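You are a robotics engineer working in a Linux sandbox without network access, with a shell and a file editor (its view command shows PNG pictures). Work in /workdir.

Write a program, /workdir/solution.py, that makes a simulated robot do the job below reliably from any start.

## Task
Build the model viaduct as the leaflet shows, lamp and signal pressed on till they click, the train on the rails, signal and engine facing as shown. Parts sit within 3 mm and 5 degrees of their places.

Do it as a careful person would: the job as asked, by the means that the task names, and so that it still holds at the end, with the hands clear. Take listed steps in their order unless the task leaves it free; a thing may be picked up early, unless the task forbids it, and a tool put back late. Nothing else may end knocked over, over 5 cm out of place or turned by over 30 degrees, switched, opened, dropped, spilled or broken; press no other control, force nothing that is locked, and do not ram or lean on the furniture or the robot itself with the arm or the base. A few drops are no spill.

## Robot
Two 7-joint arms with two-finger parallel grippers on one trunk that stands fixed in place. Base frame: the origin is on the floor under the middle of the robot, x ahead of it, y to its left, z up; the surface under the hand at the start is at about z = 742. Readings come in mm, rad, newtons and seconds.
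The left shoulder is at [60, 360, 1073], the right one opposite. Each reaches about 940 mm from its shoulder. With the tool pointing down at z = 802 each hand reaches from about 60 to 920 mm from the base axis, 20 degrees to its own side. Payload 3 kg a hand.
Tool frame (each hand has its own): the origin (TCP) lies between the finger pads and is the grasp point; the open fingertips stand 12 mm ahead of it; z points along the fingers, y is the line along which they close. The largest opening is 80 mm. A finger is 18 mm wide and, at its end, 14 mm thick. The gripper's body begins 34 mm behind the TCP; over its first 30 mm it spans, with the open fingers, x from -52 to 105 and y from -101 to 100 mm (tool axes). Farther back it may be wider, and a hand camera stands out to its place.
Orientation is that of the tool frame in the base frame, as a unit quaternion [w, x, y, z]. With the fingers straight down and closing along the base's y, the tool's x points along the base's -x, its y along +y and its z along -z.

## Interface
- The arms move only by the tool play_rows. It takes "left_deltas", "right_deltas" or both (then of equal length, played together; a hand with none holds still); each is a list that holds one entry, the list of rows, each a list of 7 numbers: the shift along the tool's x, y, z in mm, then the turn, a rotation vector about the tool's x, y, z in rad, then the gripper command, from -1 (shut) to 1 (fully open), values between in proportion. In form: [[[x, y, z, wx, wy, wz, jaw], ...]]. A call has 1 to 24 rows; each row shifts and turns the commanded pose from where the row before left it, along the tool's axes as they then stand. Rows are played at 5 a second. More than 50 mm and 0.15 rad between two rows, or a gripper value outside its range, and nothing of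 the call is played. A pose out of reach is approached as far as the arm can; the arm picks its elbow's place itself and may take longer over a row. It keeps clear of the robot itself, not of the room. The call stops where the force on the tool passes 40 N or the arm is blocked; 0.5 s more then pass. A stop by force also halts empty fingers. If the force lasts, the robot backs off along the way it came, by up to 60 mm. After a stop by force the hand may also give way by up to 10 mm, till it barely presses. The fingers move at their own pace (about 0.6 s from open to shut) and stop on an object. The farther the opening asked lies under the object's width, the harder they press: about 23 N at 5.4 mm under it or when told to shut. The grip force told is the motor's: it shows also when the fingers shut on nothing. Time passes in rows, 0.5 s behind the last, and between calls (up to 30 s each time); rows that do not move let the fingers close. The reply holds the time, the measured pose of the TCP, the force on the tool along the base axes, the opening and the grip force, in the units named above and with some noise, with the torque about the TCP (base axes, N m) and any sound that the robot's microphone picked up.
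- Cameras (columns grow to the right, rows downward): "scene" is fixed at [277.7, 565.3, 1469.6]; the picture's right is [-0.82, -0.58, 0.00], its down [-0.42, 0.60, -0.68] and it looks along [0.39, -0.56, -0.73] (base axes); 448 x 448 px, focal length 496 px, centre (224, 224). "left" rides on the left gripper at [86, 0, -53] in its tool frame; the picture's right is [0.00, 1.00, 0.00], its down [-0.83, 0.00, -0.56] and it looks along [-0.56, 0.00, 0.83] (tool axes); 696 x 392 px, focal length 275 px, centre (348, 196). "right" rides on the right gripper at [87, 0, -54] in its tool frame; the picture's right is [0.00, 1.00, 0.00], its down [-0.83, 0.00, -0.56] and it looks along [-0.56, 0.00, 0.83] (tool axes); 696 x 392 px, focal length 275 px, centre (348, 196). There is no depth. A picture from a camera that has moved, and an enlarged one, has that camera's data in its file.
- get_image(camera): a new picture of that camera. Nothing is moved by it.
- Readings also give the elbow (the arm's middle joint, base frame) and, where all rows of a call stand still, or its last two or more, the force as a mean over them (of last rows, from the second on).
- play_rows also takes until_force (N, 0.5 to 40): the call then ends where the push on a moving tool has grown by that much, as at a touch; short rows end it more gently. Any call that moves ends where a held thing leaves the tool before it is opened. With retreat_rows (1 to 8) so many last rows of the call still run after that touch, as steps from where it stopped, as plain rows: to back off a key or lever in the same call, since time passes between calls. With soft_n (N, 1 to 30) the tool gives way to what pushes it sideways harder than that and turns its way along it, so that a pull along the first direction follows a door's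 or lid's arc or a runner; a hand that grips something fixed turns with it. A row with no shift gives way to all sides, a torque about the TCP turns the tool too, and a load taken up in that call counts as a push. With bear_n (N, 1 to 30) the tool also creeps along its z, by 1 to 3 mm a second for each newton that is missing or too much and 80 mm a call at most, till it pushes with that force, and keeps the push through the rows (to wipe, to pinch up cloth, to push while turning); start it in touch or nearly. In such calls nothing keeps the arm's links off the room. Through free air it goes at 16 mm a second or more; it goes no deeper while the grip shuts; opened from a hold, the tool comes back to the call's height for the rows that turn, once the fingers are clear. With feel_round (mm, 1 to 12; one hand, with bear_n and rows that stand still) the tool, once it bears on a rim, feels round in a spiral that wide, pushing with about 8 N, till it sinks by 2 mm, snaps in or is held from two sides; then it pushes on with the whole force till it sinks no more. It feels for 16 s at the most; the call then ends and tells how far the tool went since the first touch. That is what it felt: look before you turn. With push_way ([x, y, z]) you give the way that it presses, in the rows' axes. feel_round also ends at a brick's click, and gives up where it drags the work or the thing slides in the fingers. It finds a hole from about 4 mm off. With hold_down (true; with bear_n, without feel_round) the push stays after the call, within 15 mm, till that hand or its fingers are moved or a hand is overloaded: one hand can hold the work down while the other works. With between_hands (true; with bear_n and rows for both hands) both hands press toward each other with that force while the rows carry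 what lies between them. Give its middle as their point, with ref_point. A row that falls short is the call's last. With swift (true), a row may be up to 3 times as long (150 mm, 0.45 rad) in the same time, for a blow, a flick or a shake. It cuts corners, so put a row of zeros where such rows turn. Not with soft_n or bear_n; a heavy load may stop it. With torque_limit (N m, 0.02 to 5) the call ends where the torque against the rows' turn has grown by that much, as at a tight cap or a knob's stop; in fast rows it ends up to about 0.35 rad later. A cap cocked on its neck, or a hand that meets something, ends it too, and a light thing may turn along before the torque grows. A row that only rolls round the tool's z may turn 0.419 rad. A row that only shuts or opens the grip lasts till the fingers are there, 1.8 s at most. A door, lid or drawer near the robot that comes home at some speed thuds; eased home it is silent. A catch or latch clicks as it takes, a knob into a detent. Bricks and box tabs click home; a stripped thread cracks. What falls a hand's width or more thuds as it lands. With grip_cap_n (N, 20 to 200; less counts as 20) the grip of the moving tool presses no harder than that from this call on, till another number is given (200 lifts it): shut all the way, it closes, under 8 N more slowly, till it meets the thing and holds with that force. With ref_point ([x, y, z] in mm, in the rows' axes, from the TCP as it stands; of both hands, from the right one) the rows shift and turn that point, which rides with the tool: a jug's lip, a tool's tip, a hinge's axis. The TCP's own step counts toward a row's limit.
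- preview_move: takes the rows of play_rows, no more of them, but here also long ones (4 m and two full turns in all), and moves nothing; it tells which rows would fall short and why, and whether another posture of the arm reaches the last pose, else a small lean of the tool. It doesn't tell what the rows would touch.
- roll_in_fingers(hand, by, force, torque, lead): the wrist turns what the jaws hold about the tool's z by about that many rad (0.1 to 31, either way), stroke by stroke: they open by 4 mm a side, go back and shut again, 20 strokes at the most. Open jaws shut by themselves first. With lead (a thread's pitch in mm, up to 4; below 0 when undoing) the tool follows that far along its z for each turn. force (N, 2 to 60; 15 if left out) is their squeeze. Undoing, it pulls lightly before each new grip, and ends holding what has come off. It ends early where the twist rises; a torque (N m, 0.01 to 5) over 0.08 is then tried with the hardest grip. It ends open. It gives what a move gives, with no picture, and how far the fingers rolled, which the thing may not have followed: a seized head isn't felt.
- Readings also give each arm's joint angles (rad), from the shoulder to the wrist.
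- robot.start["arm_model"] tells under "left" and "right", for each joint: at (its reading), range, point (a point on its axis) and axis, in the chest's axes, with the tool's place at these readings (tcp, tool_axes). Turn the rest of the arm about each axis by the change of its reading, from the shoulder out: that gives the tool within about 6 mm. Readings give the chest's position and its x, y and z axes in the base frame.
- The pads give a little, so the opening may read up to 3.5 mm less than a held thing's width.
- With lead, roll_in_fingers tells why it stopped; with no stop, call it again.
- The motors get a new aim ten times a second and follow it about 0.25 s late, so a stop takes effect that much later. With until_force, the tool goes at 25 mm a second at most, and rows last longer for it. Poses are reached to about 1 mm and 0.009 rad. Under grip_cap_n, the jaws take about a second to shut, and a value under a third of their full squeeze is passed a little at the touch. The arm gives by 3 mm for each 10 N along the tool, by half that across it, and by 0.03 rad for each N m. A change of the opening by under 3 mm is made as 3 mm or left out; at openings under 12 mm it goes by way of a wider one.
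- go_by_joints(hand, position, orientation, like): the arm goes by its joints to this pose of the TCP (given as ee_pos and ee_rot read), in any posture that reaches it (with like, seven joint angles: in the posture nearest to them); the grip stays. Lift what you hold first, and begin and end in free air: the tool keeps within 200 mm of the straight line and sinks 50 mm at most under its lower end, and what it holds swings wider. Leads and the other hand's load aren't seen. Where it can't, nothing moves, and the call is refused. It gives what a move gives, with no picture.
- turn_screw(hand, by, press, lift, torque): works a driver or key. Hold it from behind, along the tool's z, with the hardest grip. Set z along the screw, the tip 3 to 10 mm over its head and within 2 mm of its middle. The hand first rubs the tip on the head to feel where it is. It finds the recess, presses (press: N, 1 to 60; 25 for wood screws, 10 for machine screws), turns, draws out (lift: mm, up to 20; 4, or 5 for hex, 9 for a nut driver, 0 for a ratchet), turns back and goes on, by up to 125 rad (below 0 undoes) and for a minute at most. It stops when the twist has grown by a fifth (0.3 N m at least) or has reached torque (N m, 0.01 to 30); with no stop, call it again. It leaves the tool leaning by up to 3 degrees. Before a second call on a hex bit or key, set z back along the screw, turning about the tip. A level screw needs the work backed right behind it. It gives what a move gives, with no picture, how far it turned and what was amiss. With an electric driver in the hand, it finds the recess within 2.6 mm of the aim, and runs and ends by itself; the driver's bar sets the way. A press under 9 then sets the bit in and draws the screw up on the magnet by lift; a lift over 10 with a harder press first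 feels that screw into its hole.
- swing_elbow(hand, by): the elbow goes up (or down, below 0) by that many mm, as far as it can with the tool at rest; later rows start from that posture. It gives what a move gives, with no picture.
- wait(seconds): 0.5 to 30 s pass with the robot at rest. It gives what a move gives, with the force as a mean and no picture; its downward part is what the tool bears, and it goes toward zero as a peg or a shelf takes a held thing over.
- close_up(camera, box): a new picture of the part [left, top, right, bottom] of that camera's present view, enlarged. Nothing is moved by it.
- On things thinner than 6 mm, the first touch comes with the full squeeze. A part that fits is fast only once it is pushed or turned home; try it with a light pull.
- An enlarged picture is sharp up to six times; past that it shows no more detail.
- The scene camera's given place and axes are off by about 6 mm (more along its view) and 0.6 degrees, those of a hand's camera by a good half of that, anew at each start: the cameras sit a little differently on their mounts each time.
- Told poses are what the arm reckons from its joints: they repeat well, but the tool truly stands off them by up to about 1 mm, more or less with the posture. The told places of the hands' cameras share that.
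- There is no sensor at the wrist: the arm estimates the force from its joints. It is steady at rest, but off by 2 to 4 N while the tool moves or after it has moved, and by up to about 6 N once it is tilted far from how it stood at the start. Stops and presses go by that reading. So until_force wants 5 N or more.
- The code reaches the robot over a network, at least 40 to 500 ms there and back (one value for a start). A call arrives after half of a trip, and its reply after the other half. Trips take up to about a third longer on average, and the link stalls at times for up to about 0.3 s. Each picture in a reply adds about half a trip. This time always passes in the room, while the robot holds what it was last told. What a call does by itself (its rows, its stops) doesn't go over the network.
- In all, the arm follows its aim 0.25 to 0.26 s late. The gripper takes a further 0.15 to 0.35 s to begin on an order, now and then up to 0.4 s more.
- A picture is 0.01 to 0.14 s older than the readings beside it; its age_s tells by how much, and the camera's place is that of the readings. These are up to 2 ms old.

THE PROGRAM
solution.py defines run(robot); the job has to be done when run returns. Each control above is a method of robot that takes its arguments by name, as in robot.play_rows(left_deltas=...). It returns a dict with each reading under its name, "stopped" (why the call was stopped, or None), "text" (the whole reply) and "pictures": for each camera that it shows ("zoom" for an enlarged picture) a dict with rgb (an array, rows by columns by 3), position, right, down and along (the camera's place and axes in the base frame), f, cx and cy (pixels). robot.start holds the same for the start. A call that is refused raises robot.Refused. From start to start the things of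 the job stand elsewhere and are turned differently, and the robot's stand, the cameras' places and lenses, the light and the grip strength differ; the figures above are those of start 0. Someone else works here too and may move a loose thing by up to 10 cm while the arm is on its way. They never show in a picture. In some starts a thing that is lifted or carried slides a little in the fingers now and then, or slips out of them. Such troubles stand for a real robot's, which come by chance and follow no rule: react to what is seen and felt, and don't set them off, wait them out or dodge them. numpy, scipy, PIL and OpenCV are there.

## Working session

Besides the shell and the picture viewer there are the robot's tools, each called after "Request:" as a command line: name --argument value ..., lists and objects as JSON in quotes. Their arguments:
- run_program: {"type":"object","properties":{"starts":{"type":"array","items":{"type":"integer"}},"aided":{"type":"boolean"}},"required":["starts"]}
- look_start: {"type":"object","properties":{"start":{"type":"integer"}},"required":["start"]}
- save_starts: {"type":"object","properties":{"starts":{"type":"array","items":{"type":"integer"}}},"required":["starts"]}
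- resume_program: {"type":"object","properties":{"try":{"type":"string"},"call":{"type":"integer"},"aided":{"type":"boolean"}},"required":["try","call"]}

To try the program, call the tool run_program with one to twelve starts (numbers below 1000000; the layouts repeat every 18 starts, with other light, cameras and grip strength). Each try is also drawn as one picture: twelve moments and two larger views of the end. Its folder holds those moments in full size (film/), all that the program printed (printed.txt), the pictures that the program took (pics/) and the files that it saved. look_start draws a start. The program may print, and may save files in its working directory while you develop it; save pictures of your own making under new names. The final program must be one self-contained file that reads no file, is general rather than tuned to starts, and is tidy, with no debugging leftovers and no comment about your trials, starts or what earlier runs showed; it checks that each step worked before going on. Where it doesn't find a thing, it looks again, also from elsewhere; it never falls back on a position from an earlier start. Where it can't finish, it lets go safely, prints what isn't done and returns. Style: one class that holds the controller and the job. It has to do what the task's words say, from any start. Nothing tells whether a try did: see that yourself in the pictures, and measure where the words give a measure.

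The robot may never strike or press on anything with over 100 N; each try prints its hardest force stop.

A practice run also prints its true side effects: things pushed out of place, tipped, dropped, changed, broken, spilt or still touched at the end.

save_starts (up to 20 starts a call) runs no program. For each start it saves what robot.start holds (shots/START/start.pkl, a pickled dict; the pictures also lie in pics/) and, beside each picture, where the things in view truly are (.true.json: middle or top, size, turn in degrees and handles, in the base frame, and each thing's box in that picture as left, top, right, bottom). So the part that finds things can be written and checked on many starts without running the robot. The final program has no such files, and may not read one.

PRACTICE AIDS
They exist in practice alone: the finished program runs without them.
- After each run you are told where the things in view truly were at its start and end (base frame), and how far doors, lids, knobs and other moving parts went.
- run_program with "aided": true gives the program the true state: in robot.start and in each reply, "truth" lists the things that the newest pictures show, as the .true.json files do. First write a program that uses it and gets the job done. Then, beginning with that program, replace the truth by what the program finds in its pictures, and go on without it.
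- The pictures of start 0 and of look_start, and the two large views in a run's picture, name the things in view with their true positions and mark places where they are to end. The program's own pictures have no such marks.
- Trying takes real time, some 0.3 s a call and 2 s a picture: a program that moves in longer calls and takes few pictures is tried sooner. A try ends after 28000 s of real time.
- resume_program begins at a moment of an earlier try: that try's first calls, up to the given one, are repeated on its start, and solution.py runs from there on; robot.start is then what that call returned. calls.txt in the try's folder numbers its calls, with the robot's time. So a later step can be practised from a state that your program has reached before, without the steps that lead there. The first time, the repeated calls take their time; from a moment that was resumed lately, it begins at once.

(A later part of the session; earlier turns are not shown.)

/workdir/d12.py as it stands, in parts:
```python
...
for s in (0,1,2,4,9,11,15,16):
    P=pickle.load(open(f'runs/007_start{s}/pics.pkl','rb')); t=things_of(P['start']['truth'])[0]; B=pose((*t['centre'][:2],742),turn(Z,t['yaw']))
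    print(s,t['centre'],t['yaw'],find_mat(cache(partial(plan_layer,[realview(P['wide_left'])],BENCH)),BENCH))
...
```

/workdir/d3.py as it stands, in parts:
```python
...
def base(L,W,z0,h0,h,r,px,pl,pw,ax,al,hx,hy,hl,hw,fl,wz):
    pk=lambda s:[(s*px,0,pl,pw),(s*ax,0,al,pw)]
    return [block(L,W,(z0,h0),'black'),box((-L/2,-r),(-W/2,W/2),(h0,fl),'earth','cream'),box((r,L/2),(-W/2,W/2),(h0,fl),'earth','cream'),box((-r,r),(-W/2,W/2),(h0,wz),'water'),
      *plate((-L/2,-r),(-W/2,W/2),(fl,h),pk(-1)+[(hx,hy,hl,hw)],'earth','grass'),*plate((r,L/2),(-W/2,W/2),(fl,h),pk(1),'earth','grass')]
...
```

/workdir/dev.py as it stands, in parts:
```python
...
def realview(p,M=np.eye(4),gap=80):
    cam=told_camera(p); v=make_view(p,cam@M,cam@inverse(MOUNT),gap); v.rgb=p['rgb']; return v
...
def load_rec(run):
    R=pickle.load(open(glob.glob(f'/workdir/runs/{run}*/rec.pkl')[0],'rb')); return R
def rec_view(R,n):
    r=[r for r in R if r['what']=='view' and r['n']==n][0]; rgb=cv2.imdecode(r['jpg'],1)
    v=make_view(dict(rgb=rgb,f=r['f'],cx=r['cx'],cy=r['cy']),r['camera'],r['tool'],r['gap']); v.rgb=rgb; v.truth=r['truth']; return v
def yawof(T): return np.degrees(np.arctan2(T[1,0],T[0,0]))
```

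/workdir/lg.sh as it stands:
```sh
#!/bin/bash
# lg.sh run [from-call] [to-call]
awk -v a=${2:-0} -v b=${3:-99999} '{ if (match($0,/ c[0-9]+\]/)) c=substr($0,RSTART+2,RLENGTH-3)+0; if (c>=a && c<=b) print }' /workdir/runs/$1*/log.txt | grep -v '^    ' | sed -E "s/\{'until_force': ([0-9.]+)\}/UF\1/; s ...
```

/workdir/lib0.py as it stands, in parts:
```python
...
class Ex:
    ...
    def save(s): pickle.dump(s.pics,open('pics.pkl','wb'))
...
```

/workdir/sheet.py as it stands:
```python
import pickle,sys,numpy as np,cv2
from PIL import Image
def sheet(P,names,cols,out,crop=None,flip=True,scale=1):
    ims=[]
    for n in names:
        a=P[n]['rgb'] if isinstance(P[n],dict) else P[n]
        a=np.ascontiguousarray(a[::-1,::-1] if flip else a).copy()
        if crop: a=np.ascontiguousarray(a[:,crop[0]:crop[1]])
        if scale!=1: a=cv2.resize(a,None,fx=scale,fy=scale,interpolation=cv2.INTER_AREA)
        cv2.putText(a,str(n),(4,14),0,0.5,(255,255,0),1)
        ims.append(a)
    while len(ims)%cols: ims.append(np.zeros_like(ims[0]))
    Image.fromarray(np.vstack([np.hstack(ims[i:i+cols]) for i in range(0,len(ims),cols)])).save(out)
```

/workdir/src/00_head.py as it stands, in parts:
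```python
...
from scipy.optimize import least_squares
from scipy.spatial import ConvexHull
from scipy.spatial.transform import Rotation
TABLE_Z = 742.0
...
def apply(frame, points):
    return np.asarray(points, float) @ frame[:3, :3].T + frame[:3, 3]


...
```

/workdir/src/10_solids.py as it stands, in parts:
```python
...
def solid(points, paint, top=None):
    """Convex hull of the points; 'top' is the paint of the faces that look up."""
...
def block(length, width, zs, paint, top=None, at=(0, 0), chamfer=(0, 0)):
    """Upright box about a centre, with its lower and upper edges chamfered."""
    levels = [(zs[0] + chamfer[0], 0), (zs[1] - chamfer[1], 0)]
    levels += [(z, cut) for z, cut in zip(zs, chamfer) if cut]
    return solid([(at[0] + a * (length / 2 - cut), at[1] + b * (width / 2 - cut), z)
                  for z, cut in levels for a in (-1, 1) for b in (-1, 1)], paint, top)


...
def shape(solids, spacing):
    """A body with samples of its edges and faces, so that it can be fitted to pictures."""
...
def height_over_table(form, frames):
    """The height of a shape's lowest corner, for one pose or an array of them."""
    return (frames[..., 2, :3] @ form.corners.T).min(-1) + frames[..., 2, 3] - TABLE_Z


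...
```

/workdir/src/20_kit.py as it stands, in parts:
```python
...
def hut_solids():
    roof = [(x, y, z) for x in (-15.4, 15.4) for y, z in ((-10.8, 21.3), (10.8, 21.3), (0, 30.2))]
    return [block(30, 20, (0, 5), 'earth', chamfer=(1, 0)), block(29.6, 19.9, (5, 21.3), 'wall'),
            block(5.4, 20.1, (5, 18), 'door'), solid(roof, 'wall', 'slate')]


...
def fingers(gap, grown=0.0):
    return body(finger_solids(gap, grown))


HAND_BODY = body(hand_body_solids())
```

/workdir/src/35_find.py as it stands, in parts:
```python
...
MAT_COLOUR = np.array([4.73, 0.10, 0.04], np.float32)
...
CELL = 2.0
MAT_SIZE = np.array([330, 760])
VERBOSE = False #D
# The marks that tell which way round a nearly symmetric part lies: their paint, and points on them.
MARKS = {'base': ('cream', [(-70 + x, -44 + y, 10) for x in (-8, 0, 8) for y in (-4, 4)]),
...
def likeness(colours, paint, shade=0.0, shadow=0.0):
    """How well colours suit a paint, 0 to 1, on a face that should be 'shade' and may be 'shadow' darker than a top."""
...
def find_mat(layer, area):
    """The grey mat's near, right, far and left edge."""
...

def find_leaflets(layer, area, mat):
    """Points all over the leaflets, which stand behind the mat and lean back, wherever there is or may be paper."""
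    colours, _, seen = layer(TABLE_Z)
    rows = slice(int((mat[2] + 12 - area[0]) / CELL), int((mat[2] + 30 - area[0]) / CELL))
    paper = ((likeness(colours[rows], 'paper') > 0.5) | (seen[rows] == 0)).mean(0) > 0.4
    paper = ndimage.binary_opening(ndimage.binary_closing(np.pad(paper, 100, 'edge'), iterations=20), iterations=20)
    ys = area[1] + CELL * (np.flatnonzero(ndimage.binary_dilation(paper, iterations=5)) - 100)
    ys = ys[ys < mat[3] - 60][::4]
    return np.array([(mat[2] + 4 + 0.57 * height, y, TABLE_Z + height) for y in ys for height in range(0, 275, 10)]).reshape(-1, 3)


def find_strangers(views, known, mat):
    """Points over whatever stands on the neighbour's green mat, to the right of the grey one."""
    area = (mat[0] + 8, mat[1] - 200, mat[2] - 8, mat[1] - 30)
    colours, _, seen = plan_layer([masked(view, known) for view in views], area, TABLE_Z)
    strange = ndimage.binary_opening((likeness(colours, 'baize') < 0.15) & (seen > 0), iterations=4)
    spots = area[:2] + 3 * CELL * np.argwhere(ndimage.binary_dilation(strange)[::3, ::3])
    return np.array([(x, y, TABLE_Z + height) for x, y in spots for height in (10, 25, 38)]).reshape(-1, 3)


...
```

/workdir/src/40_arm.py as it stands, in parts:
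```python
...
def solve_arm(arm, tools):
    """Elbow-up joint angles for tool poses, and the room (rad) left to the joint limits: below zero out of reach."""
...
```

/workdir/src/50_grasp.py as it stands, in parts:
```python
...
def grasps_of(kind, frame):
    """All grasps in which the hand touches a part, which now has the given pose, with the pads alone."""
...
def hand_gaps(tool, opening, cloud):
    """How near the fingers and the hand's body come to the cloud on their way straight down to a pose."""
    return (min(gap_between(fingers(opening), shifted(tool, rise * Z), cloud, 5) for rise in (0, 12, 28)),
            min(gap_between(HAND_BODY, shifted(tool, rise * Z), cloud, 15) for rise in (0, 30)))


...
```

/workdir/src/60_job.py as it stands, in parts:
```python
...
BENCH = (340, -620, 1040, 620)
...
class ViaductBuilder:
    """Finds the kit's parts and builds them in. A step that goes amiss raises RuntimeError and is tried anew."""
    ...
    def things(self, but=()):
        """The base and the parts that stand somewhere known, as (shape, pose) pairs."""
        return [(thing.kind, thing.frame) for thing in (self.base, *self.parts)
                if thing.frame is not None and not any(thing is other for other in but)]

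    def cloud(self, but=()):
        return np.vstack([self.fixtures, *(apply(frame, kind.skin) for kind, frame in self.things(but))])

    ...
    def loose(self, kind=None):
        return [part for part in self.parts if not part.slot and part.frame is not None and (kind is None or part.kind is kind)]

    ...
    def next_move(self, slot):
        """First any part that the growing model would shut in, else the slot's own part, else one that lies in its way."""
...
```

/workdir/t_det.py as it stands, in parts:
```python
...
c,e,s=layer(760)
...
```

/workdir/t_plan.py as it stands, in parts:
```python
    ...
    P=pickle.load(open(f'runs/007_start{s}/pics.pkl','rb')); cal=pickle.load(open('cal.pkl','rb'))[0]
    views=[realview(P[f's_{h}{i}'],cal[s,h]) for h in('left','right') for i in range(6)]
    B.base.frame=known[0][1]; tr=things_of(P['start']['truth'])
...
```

View /workdir/v/fit.png

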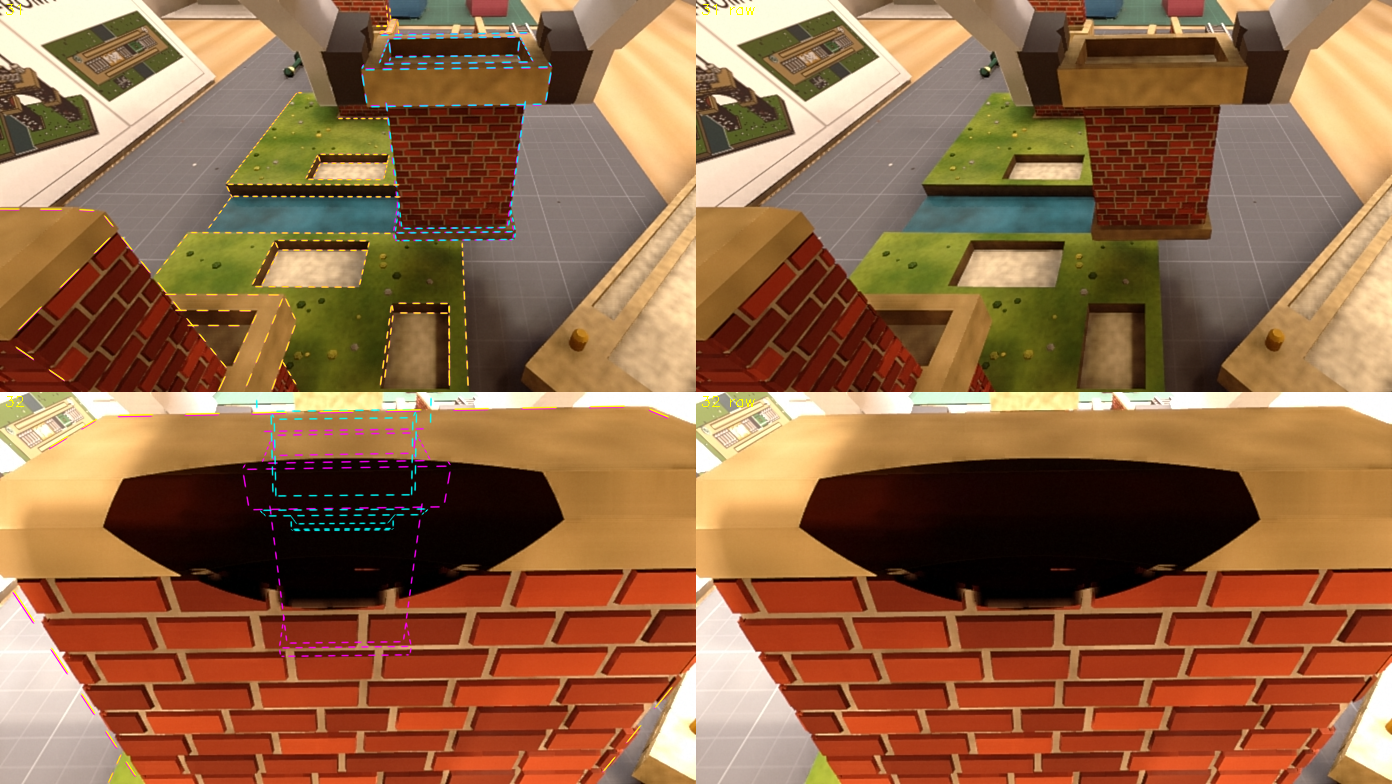

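```bash
cd /workdir && cat >> dev.py <<'E'
def restored(run, call=99999):
    R=load_rec(run); r=[r for r in R if r['what']=='state' and r['call']<=call][-1]; st=pickle.loads(r['blob']); start=st.pop('start')
    for p in start['pictures'].values(): p['rgb']=np.zeros(p['rgb'],np.uint8)
    B=ViaductBuilder(SimpleNamespace(start=start)); B.base.frame=st.pop('base')
    for p,(frame,slot,seen,early) in zip(B.parts,st.pop('parts')):
        p.frame,p.last_seen,p.early_moves=frame,seen,early
        if slot is not None: p.slot=B.slots[slot]; p.slot.part=p
    vars(B).update(st); B.call=r['call']; return B
def fs(x): return f'<{x[0,3]:.1f},{x[1,3]:.1f},{x[2,3]:.1f} yaw{yawof(x):.1f} tilt{np.degrees(np.arccos(np.clip(x[2,2],-1,1))):.1f}>'
def why(B,part,n=5,maxlean=70):
    kind=part.kind; gs=grasps_of(kind,part.frame); out=[]
    clouds={'fix':B.fixtures,'own':apply(part.frame,kind.skin)}
    for i,(k,T) in enumerate(B.things([part])):
        if np.linalg.norm(T[:3,3]-part.frame[:3,3])<300: clouds[k.name+str(i)]=apply(T,k.skin)
    for g in gs:
        t=part.frame@g.frame; lean=np.degrees(np.arccos(-t[2,2]))
        if lean>maxlean or abs(t[2,1])>.2: continue
        room=[solve_arm(a,[t])[1][0] for a in B.arms.values()]
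        res={n:hand_gaps(t,g.opening,c) for n,c in clouds.items()}
        out.append((min(min(r[0],r[1]-2.7) for r in res.values()),f"w{g.width} lean{lean:.0f} yaw{yawof(t):.0f} room{np.array(room)} low{height_over_table(fingers(g.opening),t):.1f} "+str({n:np.array(r) for n,r in res.items() if r[0]<.5 or r[1]<3})))
    print(kind.name,fs(part.frame),len(gs),B.mat)
    for o in sorted(out,key=lambda o:-o[0])[:n]: print('   ',o[1])
def topview(B,name='v/top.png',extra=()):
    s=1.3; img=np.full((int(760*s),int(1000*s),3),235,np.uint8)
    px=lambda P:np.rint(np.c_[(500-P[:,1])*s,(1050-P[:,0])*s]).astype(np.int32)
    n,r,f,l=B.mat; cv2.fillConvexPoly(img,px(np.array([[n,r],[f,r],[f,l],[n,l]])),(170,170,170))
    for p in px(B.fixtures[::3]): cv2.circle(img,tuple(p),1,(0,0,255),-1)
    for k,T in [*B.things(),*extra]:
        for so in k.solids: cv2.polylines(img,[cv2.convexHull(px(apply(T,so.points)))],True,(0,0,0),1)
        cv2.putText(img,getattr(k,'name','')[:4],tuple(px(T[None,:3,3])[0]+8),0,.4,(200,0,0),1)
    Image.fromarray(img).save(name)
E
export OMP_NUM_THREADS=1 OPENBLAS_NUM_THREADS=1; W=240 ./lg.sh 013_start3 68 79; python - <<'E'
from dev import *
B=restored('013_start3',87); print(fs(B.base.frame))
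why(B,B.loose(B.kit['abutment'])[0],8); topview(B)
B=restored('013_start4',305); print(fs(B.base.frame))
why(B,B.loose(B.kit['lamp'])[0],4)
E
W=240 ./lg.sh 013_start4 305 314
```

```text
[c68] site v24 asm 0.97 <671.5,-27.5,742.4 yaw-72.9 tilt0.3> d [ 0. 0. -0.] [-0. 0. -0.]
[c68] built v24 abutment 0.90 <640.6,74.5,752.3 yaw107.1 tilt0.6> d [-0.1 -0.5 0.2] [ 0.4 -0.8 -0. ]
[c68] state
[c68] PLAN abutment left cost 1.00 w 13 lean 15 15 from <697.0,276.6,742.8 yaw67.8 tilt0.2> to slot
[c69] play l 8 t=164 [700.7 281.2 879.6] err [ 0.4 0.4 -0.1] 0.57 F [1.0, 0.7, -0.3] gap 22.00 
[c70] loose v25 abutment 0.85 <697.6,276.4,742.8 yaw68.0 tilt0.3> d [0.4 0. 0. ] [-0.3 -0.3 0.1]
[c71] play l 4 UF10 t=166 [700.9 281.2 864.1] err [ 0.4 0.1 -0.6] 0.56 F [-0.4, 0.1, -1.0] gap 22.00 
[c72] play l 10 UF7 t=169 [700.7 280.5 830.1] err [ 0.2 -0.6 0.4] 0.56 F [0.2, 0.6, 1.5] gap 22.00 
[c73] play l 1 t=170 [701.1 280.7 829.4] err [ 0.6 -0.4 -0.3] 0.33 F [0.0, -0.9, -0.1] gap 12.90 
[c74] play l 5 t=172 [700.6 280.4 854.5] err [-0.1 -0.5 -0.1] 0.40 F [-0.4, -0.5, -0.1] gap 12.90 
[c75] play l 24 t=178 [686.8 -56.1 958.3] err [-1. 0.9 -0.7] 0.20 F [0.0, -0.2, -2.8] gap 12.90 
[c76] play l 7 t=180 [685.8 -82.9 868.3] err [-1. -0.2 0.2] 0.25 F [-0.1, -1.5, -1.7] gap 12.90 
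[c77] load v26 abutment 0.68 <686.0,-77.6,781.9 yaw-73.1 tilt0.3> d [-0.6 -0.3 -0.3] [ 0. -0.1 0. ]
[c77] site v26 asm 0.96 <671.2,-27.9,741.8 yaw-72.6 tilt0.1> d [-0. -0. -0.] [ 0. -0.1 0. ]
[c78] play l 6 t=182 [ 703.1 -136. 867.5] err [-0.4 -0.7 0. ] 0.44 F [0.8, -0.8, -1.2] gap 0.00 STOP6: the held thing left the tool; the comman 
[c78] MISHAP the abutment slipped out of the fingers
[c79] play l 1 t=183 [ 703.3 -136.1 867.1] err [-0.1 -0.5 -0.4] 0.43 F [0.7, -1.8, -0.6] gap 10.10 
<671.9,-27.1,742.1 yaw-72.7 tilt0.1>
abutment <747.9,-175.8,756.4 yaw127.6 tilt89.9> 189 [ 469. -395.  799.  365.]
    w44 lean30 yaw20 room[-1.    0.44] low7.2 {'base0': array([-4.83, 15.  ]), 'engine15': array([-1.64, 15.  ])}
    w44 lean30 yaw-160 room[-1.    0.52] low7.2 {'base0': array([-4.83, 14.21]), 'engine15': array([-1.64, 15.  ])}
    w35.9 lean45 yaw19 room[ 0.28 -1.  ] low-0.1 {'base0': array([-4.7, 15. ]), 'parapet10': array([5.  , 2.98]), 'engine15': array([-5.01, 15.  ])}
    w35.9 lean45 yaw-161 room[ 0.28 -1.  ] low-0.1 {'base0': array([-4.7, 15. ]), 'parapet10': array([5.  , 2.34]), 'engine15': array([-5.01, 15.  ])}
    w35.8 lean30 yaw20 room[-1.    0.06] low6.2 {'base0': array([-5.54, 15.  ])}
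    w35.8 lean30 yaw-160 room[-1.    0.06] low6.2 {'base0': array([-5.54, 15.  ])}
    w44 lean45 yaw20 room[-1. -1.] low7.2 {'base0': array([-5.62, 12.26]), 'engine15': array([-1.46, 15.  ])}
    w44 lean45 yaw-160 room[-1. -1.] low7.2 {'base0': array([-5.62, 11.26]), 'engine15': array([-1.46, 15.  ])}
<640.3,73.8,742.8 yaw92.6 tilt0.8>
lamp <748.1,46.5,750.0 yaw156.9 tilt90.4> 126 [ 469. -295.  799.  465.]
    w15 lean0 yaw-6 room[ 0.6 -1. ] low3.9 {}
    w4.6 lean15 yaw174 room[-1. -1.] low4.1 {}
    w4.6 lean18 yaw174 room[-1. -1.] low4.1 {}
    w4.6 lean15 yaw174 room[-1. -1.] low4.2 {}
[c305] site v78 asm 0.84 <640.3,73.8,742.9 yaw92.6 tilt0.8> d [0. 0. 0.1] [-0. -0. 0.]
[c305] review lamp 0.77 <748.1,46.5,750.0 yaw156.9 tilt90.4>
[c305] review signal 0.60 <688.7,-137.3,751.5 yaw18.4 tilt95.5>
[c305] state
[c305] PLAN lamp left cost 27.97 w 15 lean 0 0 from <748.1,46.5,750.0 yaw156.9 tilt90.4> to <414.6,-19.8,747.6 yaw-143.1 tilt90.4>
[c306] play l 7 t=695 [753.5 44.6 807.6] err [-0.6 -1.3 -0.3] 0.58 F [-2.9, 0.3, 0.1] gap 23.90 
[c307] loose v79 lamp 0.89 <748.0,46.7,750.2 yaw111.3 tilt90.6> d [-0.1 0.2 0.1] [ 1.1 0.2 -0.1]
[c308] play l 4 UF10 t=697 [753.7 45.2 792.9] err [-0.4 -0.7 -0.2] 0.50 F [-2.9, 0.4, 1.4] gap 23.90 
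[c309] play l 10 UF7 t=699 [754.1 44.7 784.5] err [ 0. -1.2 0. ] 0.78 F [-3.0, 0.9, 0.9] gap 23.90 STOP5
[c309] MISHAP the fingers met something on their way to the lamp
[c310] play l 7 t=701 [753.5 45.3 830.7] err [-0.6 -0.6 1.2] 0.46 F [-1.0, 0.7, -0.6] gap 23.90 
[c311] play l 24 t=707 [716. 27.7 954.7] err [0. 0.1 0.7] 0.68 F [-2.4, 0.4, -0.3] gap 23.90 
[c312] play l 11 t=710 [ 699.2 18.7 1005.6] err [ 0.8 -0.4 0.5] 0.52 F [-2.5, 1.7, 1.6] gap 23.90 
[c314] play l 24 t=718 [ 736.5 28.2 1009.3] err [ 0.2 -0.3 0.4] 0.26 F [-3.4, 2.6, -2.4] gap 23.90 /workdir/dev.py:46: RuntimeWarning: invalid value encountered in arccos
  t=part.frame@g.frame; lean=np.degrees(np.arccos(-t[2,2]))
```

View /workdir/v/top.png

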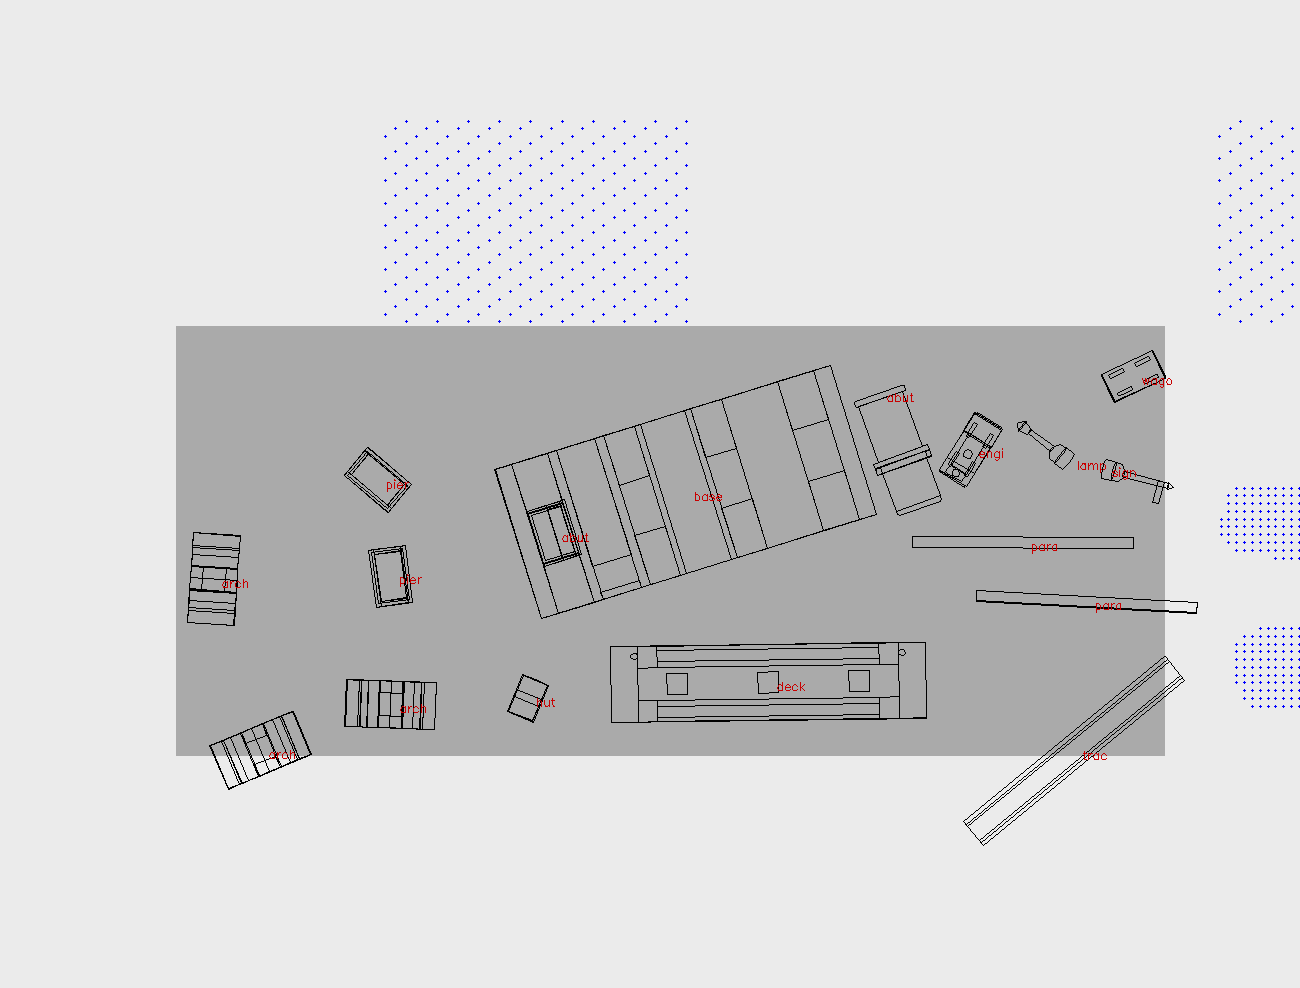

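```bash
cd /workdir && export OMP_NUM_THREADS=1 OPENBLAS_NUM_THREADS=1; python - <<'E'
from dev import *
B=restored('013_start4',305)
p=B.next_move(B.slots[12]); t=p.part.frame@p.grasp.frame
topview(B,extra=[(HAND_BODY,t)]); print(fs(t), hand_gaps(t,24,B.cloud([p.part])))
R=load_rec('013_start4')
a=Image.open('v/top.png').resize((650,494)); b=Image.fromarray(rec_view(R,79).rgb); c=Image.open(sorted(glob.glob('runs/013_start4/film/*'))[-2]); d=Image.fromarray(rec_view(R,78).rgb)
im=Image.new('RGB',(1400,900)); im.paste(a,(0,0)); im.paste(b,(700,0)); im.paste(d,(700,420)); im.paste(c.resize((400,400)),(100,500)); im.save('v/top.png')
E
cat runs/013_start4/printed.txt | tail -20 | cut -c1-300
```

```text
<754.1,45.9,757.9 yaw-6.0 tilt179.6> (5, 12.725735084405393)
Gave up: the fingers met something on their way to the lamp. Not built in: lamp, signal, wagon, engine
```

View /workdir/v/top.png

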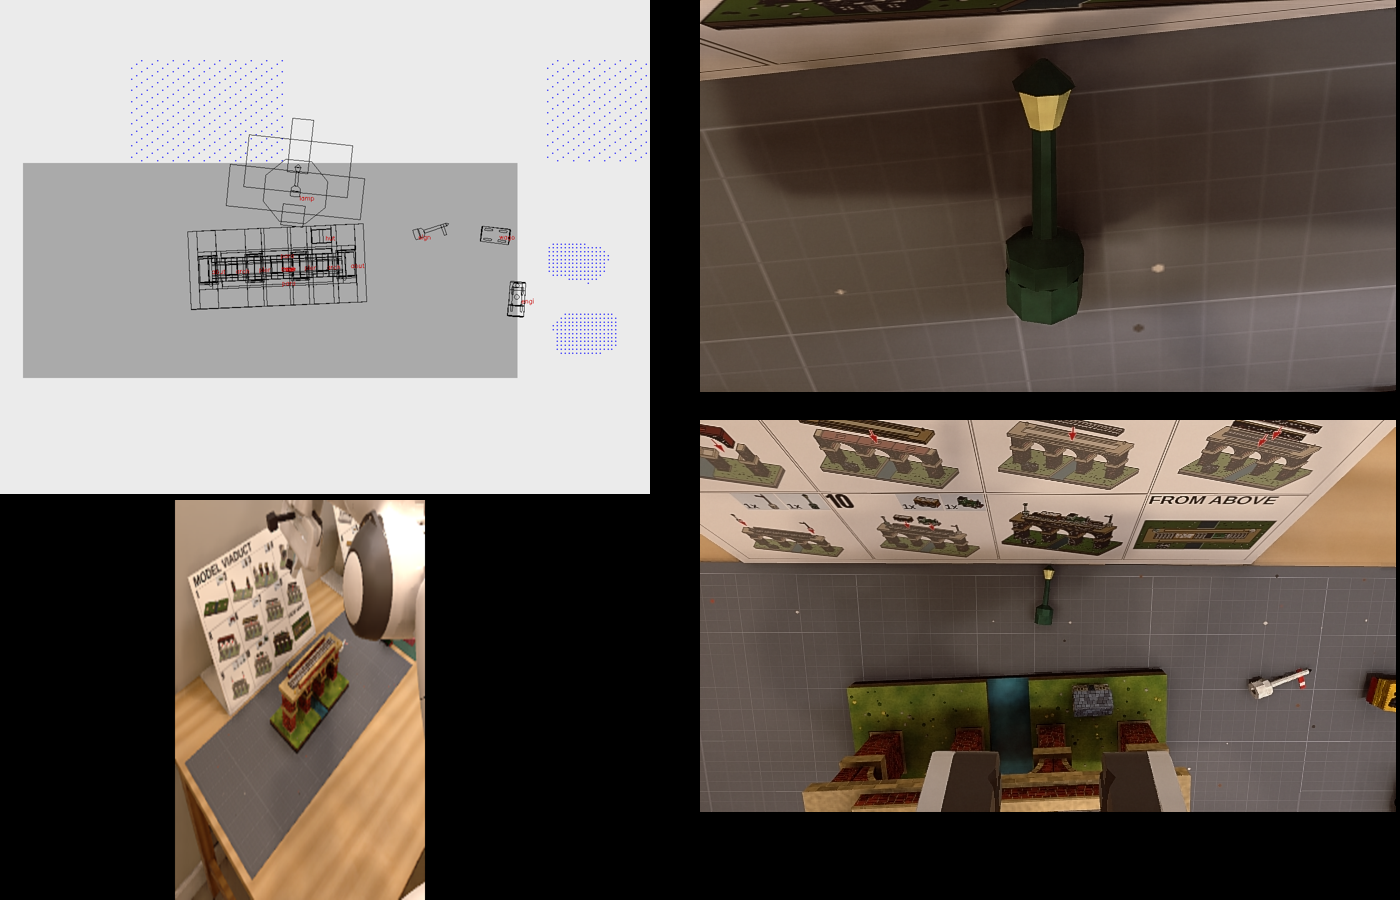

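```bash
cd /workdir && export OMP_NUM_THREADS=1 OPENBLAS_NUM_THREADS=1; cat t_det.py; cat > t_leaf.py <<'E'
from dev import *
rows=[]
def strip(name,views):
    layer=cache(partial(plan_layer,views,BENCH)); mat=find_mat(layer,BENCH); c,_,seen=layer(TABLE_Z)
    i=int((mat[2]-BENCH[0])/CELL); c=c[i-10:i+35]; seen=seen[i-10:i+35]
    L=c+MAT_COLOUR; g=L[...,0]+(L[...,2]-L[...,1])/3; rgb=np.exp(np.dstack([g+L[...,1],g,g-L[...,2]]))-25
    rgb=(rgb.clip(0,255)*(seen>0)[...,None]).astype(np.uint8)
    P=find_leaflets(layer,BENCH,mat); bar=np.zeros((4,rgb.shape[1],3),np.uint8)
    for y in np.unique(P[:,1]): j=int((y-BENCH[1])/CELL); bar[:,max(j,0):max(j+4,0)]=(255,0,0)
    j=int((mat[3]-BENCH[1])/CELL); bar[:,j:j+2]=(0,255,0)
    img=cv2.resize(np.vstack([rgb,bar])[::-1,::-1],None,fx=2,fy=1.6,interpolation=cv2.INTER_NEAREST); cv2.putText(img,name,(2,70),0,.5,(255,255,0),1); rows.append(img)
cal=pickle.load(open('cal.pkl','rb'))[0]
for s in (1,9,11,15,16):
    P=pickle.load(open(f'runs/007_start{s}/pics.pkl','rb')); strip(str(s),[realview(P[f's_{h}{i}'],cal[s,h]) for h in('left','right') for i in range(6)])
for run in sys.argv[1:]:
    R=load_rec(run); call=[r for r in R if r['what']=='state'][0]['call']
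    vs=[rec_view(R,r['n']) for r in R if r['what']=='view' and r['call']<=call and abs(r['f']/275-1.7)<.06]
    strip(run,[v for v in vs if v.camera[2,2]<-.93][-13:])
Image.fromarray(np.vstack(rows)).save('v/top.png')
E
python t_leaf.py 013_start0 013_start2 013_start3 013_start4
```

```text
from dev import *
K=make_kit(); R=load_rec(sys.argv[1]); W=[r for r in R if r['what']=='world'][0]; n=R.index(W)
vs=[rec_view(R,r['n']) for r in R[:n] if r['what']=='view'][1:]
above=[v for v in vs if abs(v.f/vs[-1].f-1)<.01]
layer=cache(partial(plan_layer,above,BENCH)); name=sys.argv[2]; k=K[name]
known=[(K['base'],W['base'])]+[(K[a],T) for a,T in W['parts'] if T is not None and a in('deck','arch','track')]
rest=[r for r in k.rests if (r[2,2]>0.9)!=(name in POSTS)][0]
for sc,T in likely_poses(layer,BENCH,k,rest,742,known,24):
    near=best_views(vs,apply(T,k.centre)); print(round(sc,2),T[:2,3].round(),round(yawof(T)),np.round(colour_match(near,k,T,known),2))
for s,_,T in search(vs,layer,BENCH,k,[rest],known,742,4): print(round(s,2),T[:3,3],yawof(T))
c,e,s=layer(760)
Image.fromarray((np.exp(c[::-1,::-1,0])*90).clip(0,255).astype(np.uint8)).resize((1240,700)).save('v/layer.png')
```

View /workdir/v/top.png

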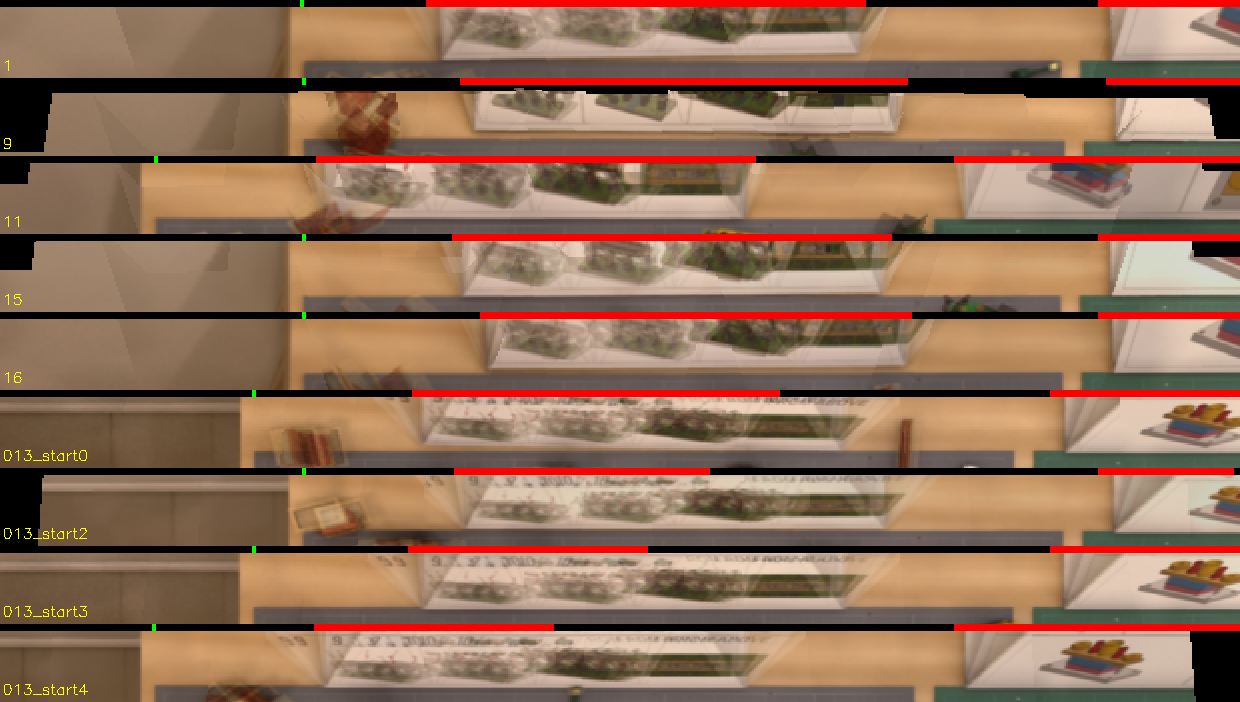

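```bash
cd /workdir && cat > solution.py <<'E'
import numpy as np
def run(robot):
    def show(t,r): print(t, r['right_joint angles'], r['right_ee_pos'], r['right_elbow'], r['stopped'], r['time'], [l for l in r['text'].split('\n') if not l.startswith(('left_','right_','time','chest'))])
    show('start',robot.start)
    show('swing',robot.swing_elbow(hand='right',by=300))
    r=robot.swing_elbow(hand='right',by=300); show('swing',r)
    try: show('gbj',robot.go_by_joints(hand='right',position=[520,-250,1040],orientation=[0,0,1,0],like=[0.23,-0.1,0,2.4,0,0.9,0.23]))
    except robot.Refused as e: print('refused',e)
E
```

```text
(no output)
```

Request:
resume_program --try "013_start2" --call 155

```text
start 2: the program ran to its end; ended at 382 s after 3 calls; force stops 0; side effects: none; picture: runs/014_start2/film.png
truly, at the start (base frame, mm): scenic river base middle [743.0, -65.0, 750.0], turned -90.0 degrees; tall brick abutment middle [773.0, 170.0, 789.0], turned 5.0 degrees; brick pier middle [840.0, 78.0, 771.0], turned -19.0 degrees; long brick parapet middle [651.0, -338.0, 751.0], turned -89.0 degrees; tall brick abutment middle [867.0, 197.0, 789.0], turned 7.0 degrees; brick pier middle [907.0, 275.0, 771.0], turned 17.0 degrees; long brick parapet middle [686.0, -303.0, 751.0], turned -95.0 degrees; brick arch middle [683.0, 235.0, 762.0], turned -77.0 degrees; brick arch middle [562.0, 117.0, 761.0], turned -124.0 degrees; brick arch middle [785.0, 260.0, 762.0], turned 49.0 degrees; viaduct deck middle [559.0, -52.0, 752.0], turned -135.0 degrees; railway track middle [603.0, -325.0, 748.0], turned -91.0 degrees; model steam engine middle [851.0, -194.0, 762.0], turned 66.0 degrees; model coal wagon middle [783.0, -250.0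, 756.0], turned 129.0 degrees; model lineside hut middle [677.0, 143.0, 757.0], turned -13.0 degrees; model lamp post middle [834.0, -293.0, 748.0], turned 86.0 degrees
truly, at the end (base frame, mm): scenic river base middle [743.0, -65.0, 750.0], turned -90.0 degrees; tall brick abutment middle [743.0, 41.0, 799.0], turned 90.0 degrees; brick pier middle [517.0, 13.0, 753.0], turned 63.0 degrees; long brick parapet middle [651.0, -338.0, 751.0], turned -89.0 degrees; tall brick abutment middle [743.0, -171.0, 799.0], turned -90.0 degrees; brick pier middle [629.0, -89.0, 771.0], turned 60.0 degrees; long brick parapet middle [686.0, -303.0, 751.0], turned -95.0 degrees; brick arch middle [683.0, 235.0, 762.0], turned -77.0 degrees; brick arch middle [562.0, 117.0, 761.0], turned -124.0 degrees; brick arch middle [785.0, 260.0, 762.0], turned 49.0 degrees; viaduct deck middle [559.0, -52.0, 752.0], turned -135.0 degrees; railway track middle [603.0, -325.0, 748.0], turned -91.0 degrees; model steam engine middle [455.0, 0.0, 760.0], turned 0.0 degrees; model coal wagon middle [783.0, -250.0, 756.0], turned 129.0 degrees; model lineside hut middle [677.0, 143.0, 757.0], turned -13.0 degrees; model lamp post middle [834.0, -293.0, 748.0], turned 86.0 degrees
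start [2.293, -1.382, -1.431, 2.049, -1.642, 1.309, -2.327] [632.1, -87.6, 1012.1] [324.9, -537.0, 1144.1] None 373.2 ['1.50 times; it has an f, cx and cy of its own']
swing [2.602, -0.312, -2.152, 2.136, -0.552, 0.456, -2.752] [632.5, -87.7, 1012.8] [216.1, -372.9, 1359.8] None 375.5 ['right hand out of reach, approached as far as the arm can: row 1']
swing [2.775, -0.248, -2.33, 2.15, -0.4, 0.421, -2.855] [632.1, -87.3, 1012.6] [205.0, -352.0, 1365.0] None 376.6 ['right hand out of reach, approached as far as the arm can: row 1']
gbj [0.227, -0.185, 0.007, 2.365, 0.0, 0.96, 0.236] [520.3, -250.1, 1039.9] [81.9, -354.1, 1399.0] None 381.5 []
```

```bash
cd /workdir && cp -r src src_013 && python - <<'E'
import re
def sub(f,a,b,n=1):
    s=open(f).read(); assert s.count(a)>=1,(f,a); s=s.replace(a,b) if n==0 else s.replace(a,b,n); open(f,'w').write(s)
K='src/20_kit.py'; F='src/35_find.py'; G='src/50_grasp.py'; J='src/60_job.py'
sub('src/00_head.py','from scipy.spatial import ConvexHull','from scipy.spatial import ConvexHull, cKDTree')
sub(K,'''((-10.8, 21.3), (10.8, 21.3), (0, 30.2))]
    return [block(30, 20, (0, 5), 'earth', chamfer=(1, 0)), block(29.6, 19.9, (5, 21.3), 'wall'),
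            block(5.4, 20.1, (5, 18), 'door'), solid(roof, 'wall', 'slate')]''','''((-10.8, 22.2), (10.8, 22.2), (0, 31.1))]
    return [block(30, 20, (0, 6), 'earth', chamfer=(1, 0)), block(29.6, 19.9, (6, 22.2), 'wall'),
            block(5.4, 20.1, (6, 19), 'door'), solid(roof, 'wall', 'slate')]''')
s=open(F).read()
a=s.index('def find_leaflets'); b=s.index('def find_strangers')
s=s[:a]+'''def find_leaflets(layer, area, mat):
    """Points all over the leaflets, which stand behind the mats and lean back: the viaduct's and the neighbour's."""
    colours, _, seen = layer(TABLE_Z)
    (top, first), (bottom, last) = ((np.array([[mat[2] + 8, mat[1]], [mat[2] + 20, mat[3]]]) - area[:2]) / CELL).astype(int).clip(0)
    strip = np.s_[top:bottom, first:last]
    covered = np.where(seen[strip] > 0, 1 - likeness(colours[strip], 'wood') + likeness(colours[strip], 'paper'), 1).mean(0)
    right = area[1] + CELL * (first + np.convolve(covered, np.ones(int(LEAFLET_WIDTH / CELL)), 'valid').argmax())
    ys = np.r_[np.arange(right - 12, right + LEAFLET_WIDTH + 16, 8), np.arange(mat[1] - 300, mat[1] - 32, 8)]
    return np.array([(mat[2] + 4 + 0.57 * height, y, TABLE_Z + height) for y in ys for height in range(0, 275, 10)])


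'''+s[b:]
s=s.replace("MAT_SIZE = np.array([330, 760])\nVERBOSE = False #D\n","MAT_SIZE = np.array([330, 760])\nLEAFLET_WIDTH = 420\n")
s=re.sub(r".*VERBOSE.*#D\n","",s)
open(F,'w').write(s)
E
export OMP_NUM_THREADS=1 OPENBLAS_NUM_THREADS=1; python t_leaf.py 013_start0 013_start2 013_start3 013_start4
```

```text
(no output)
```

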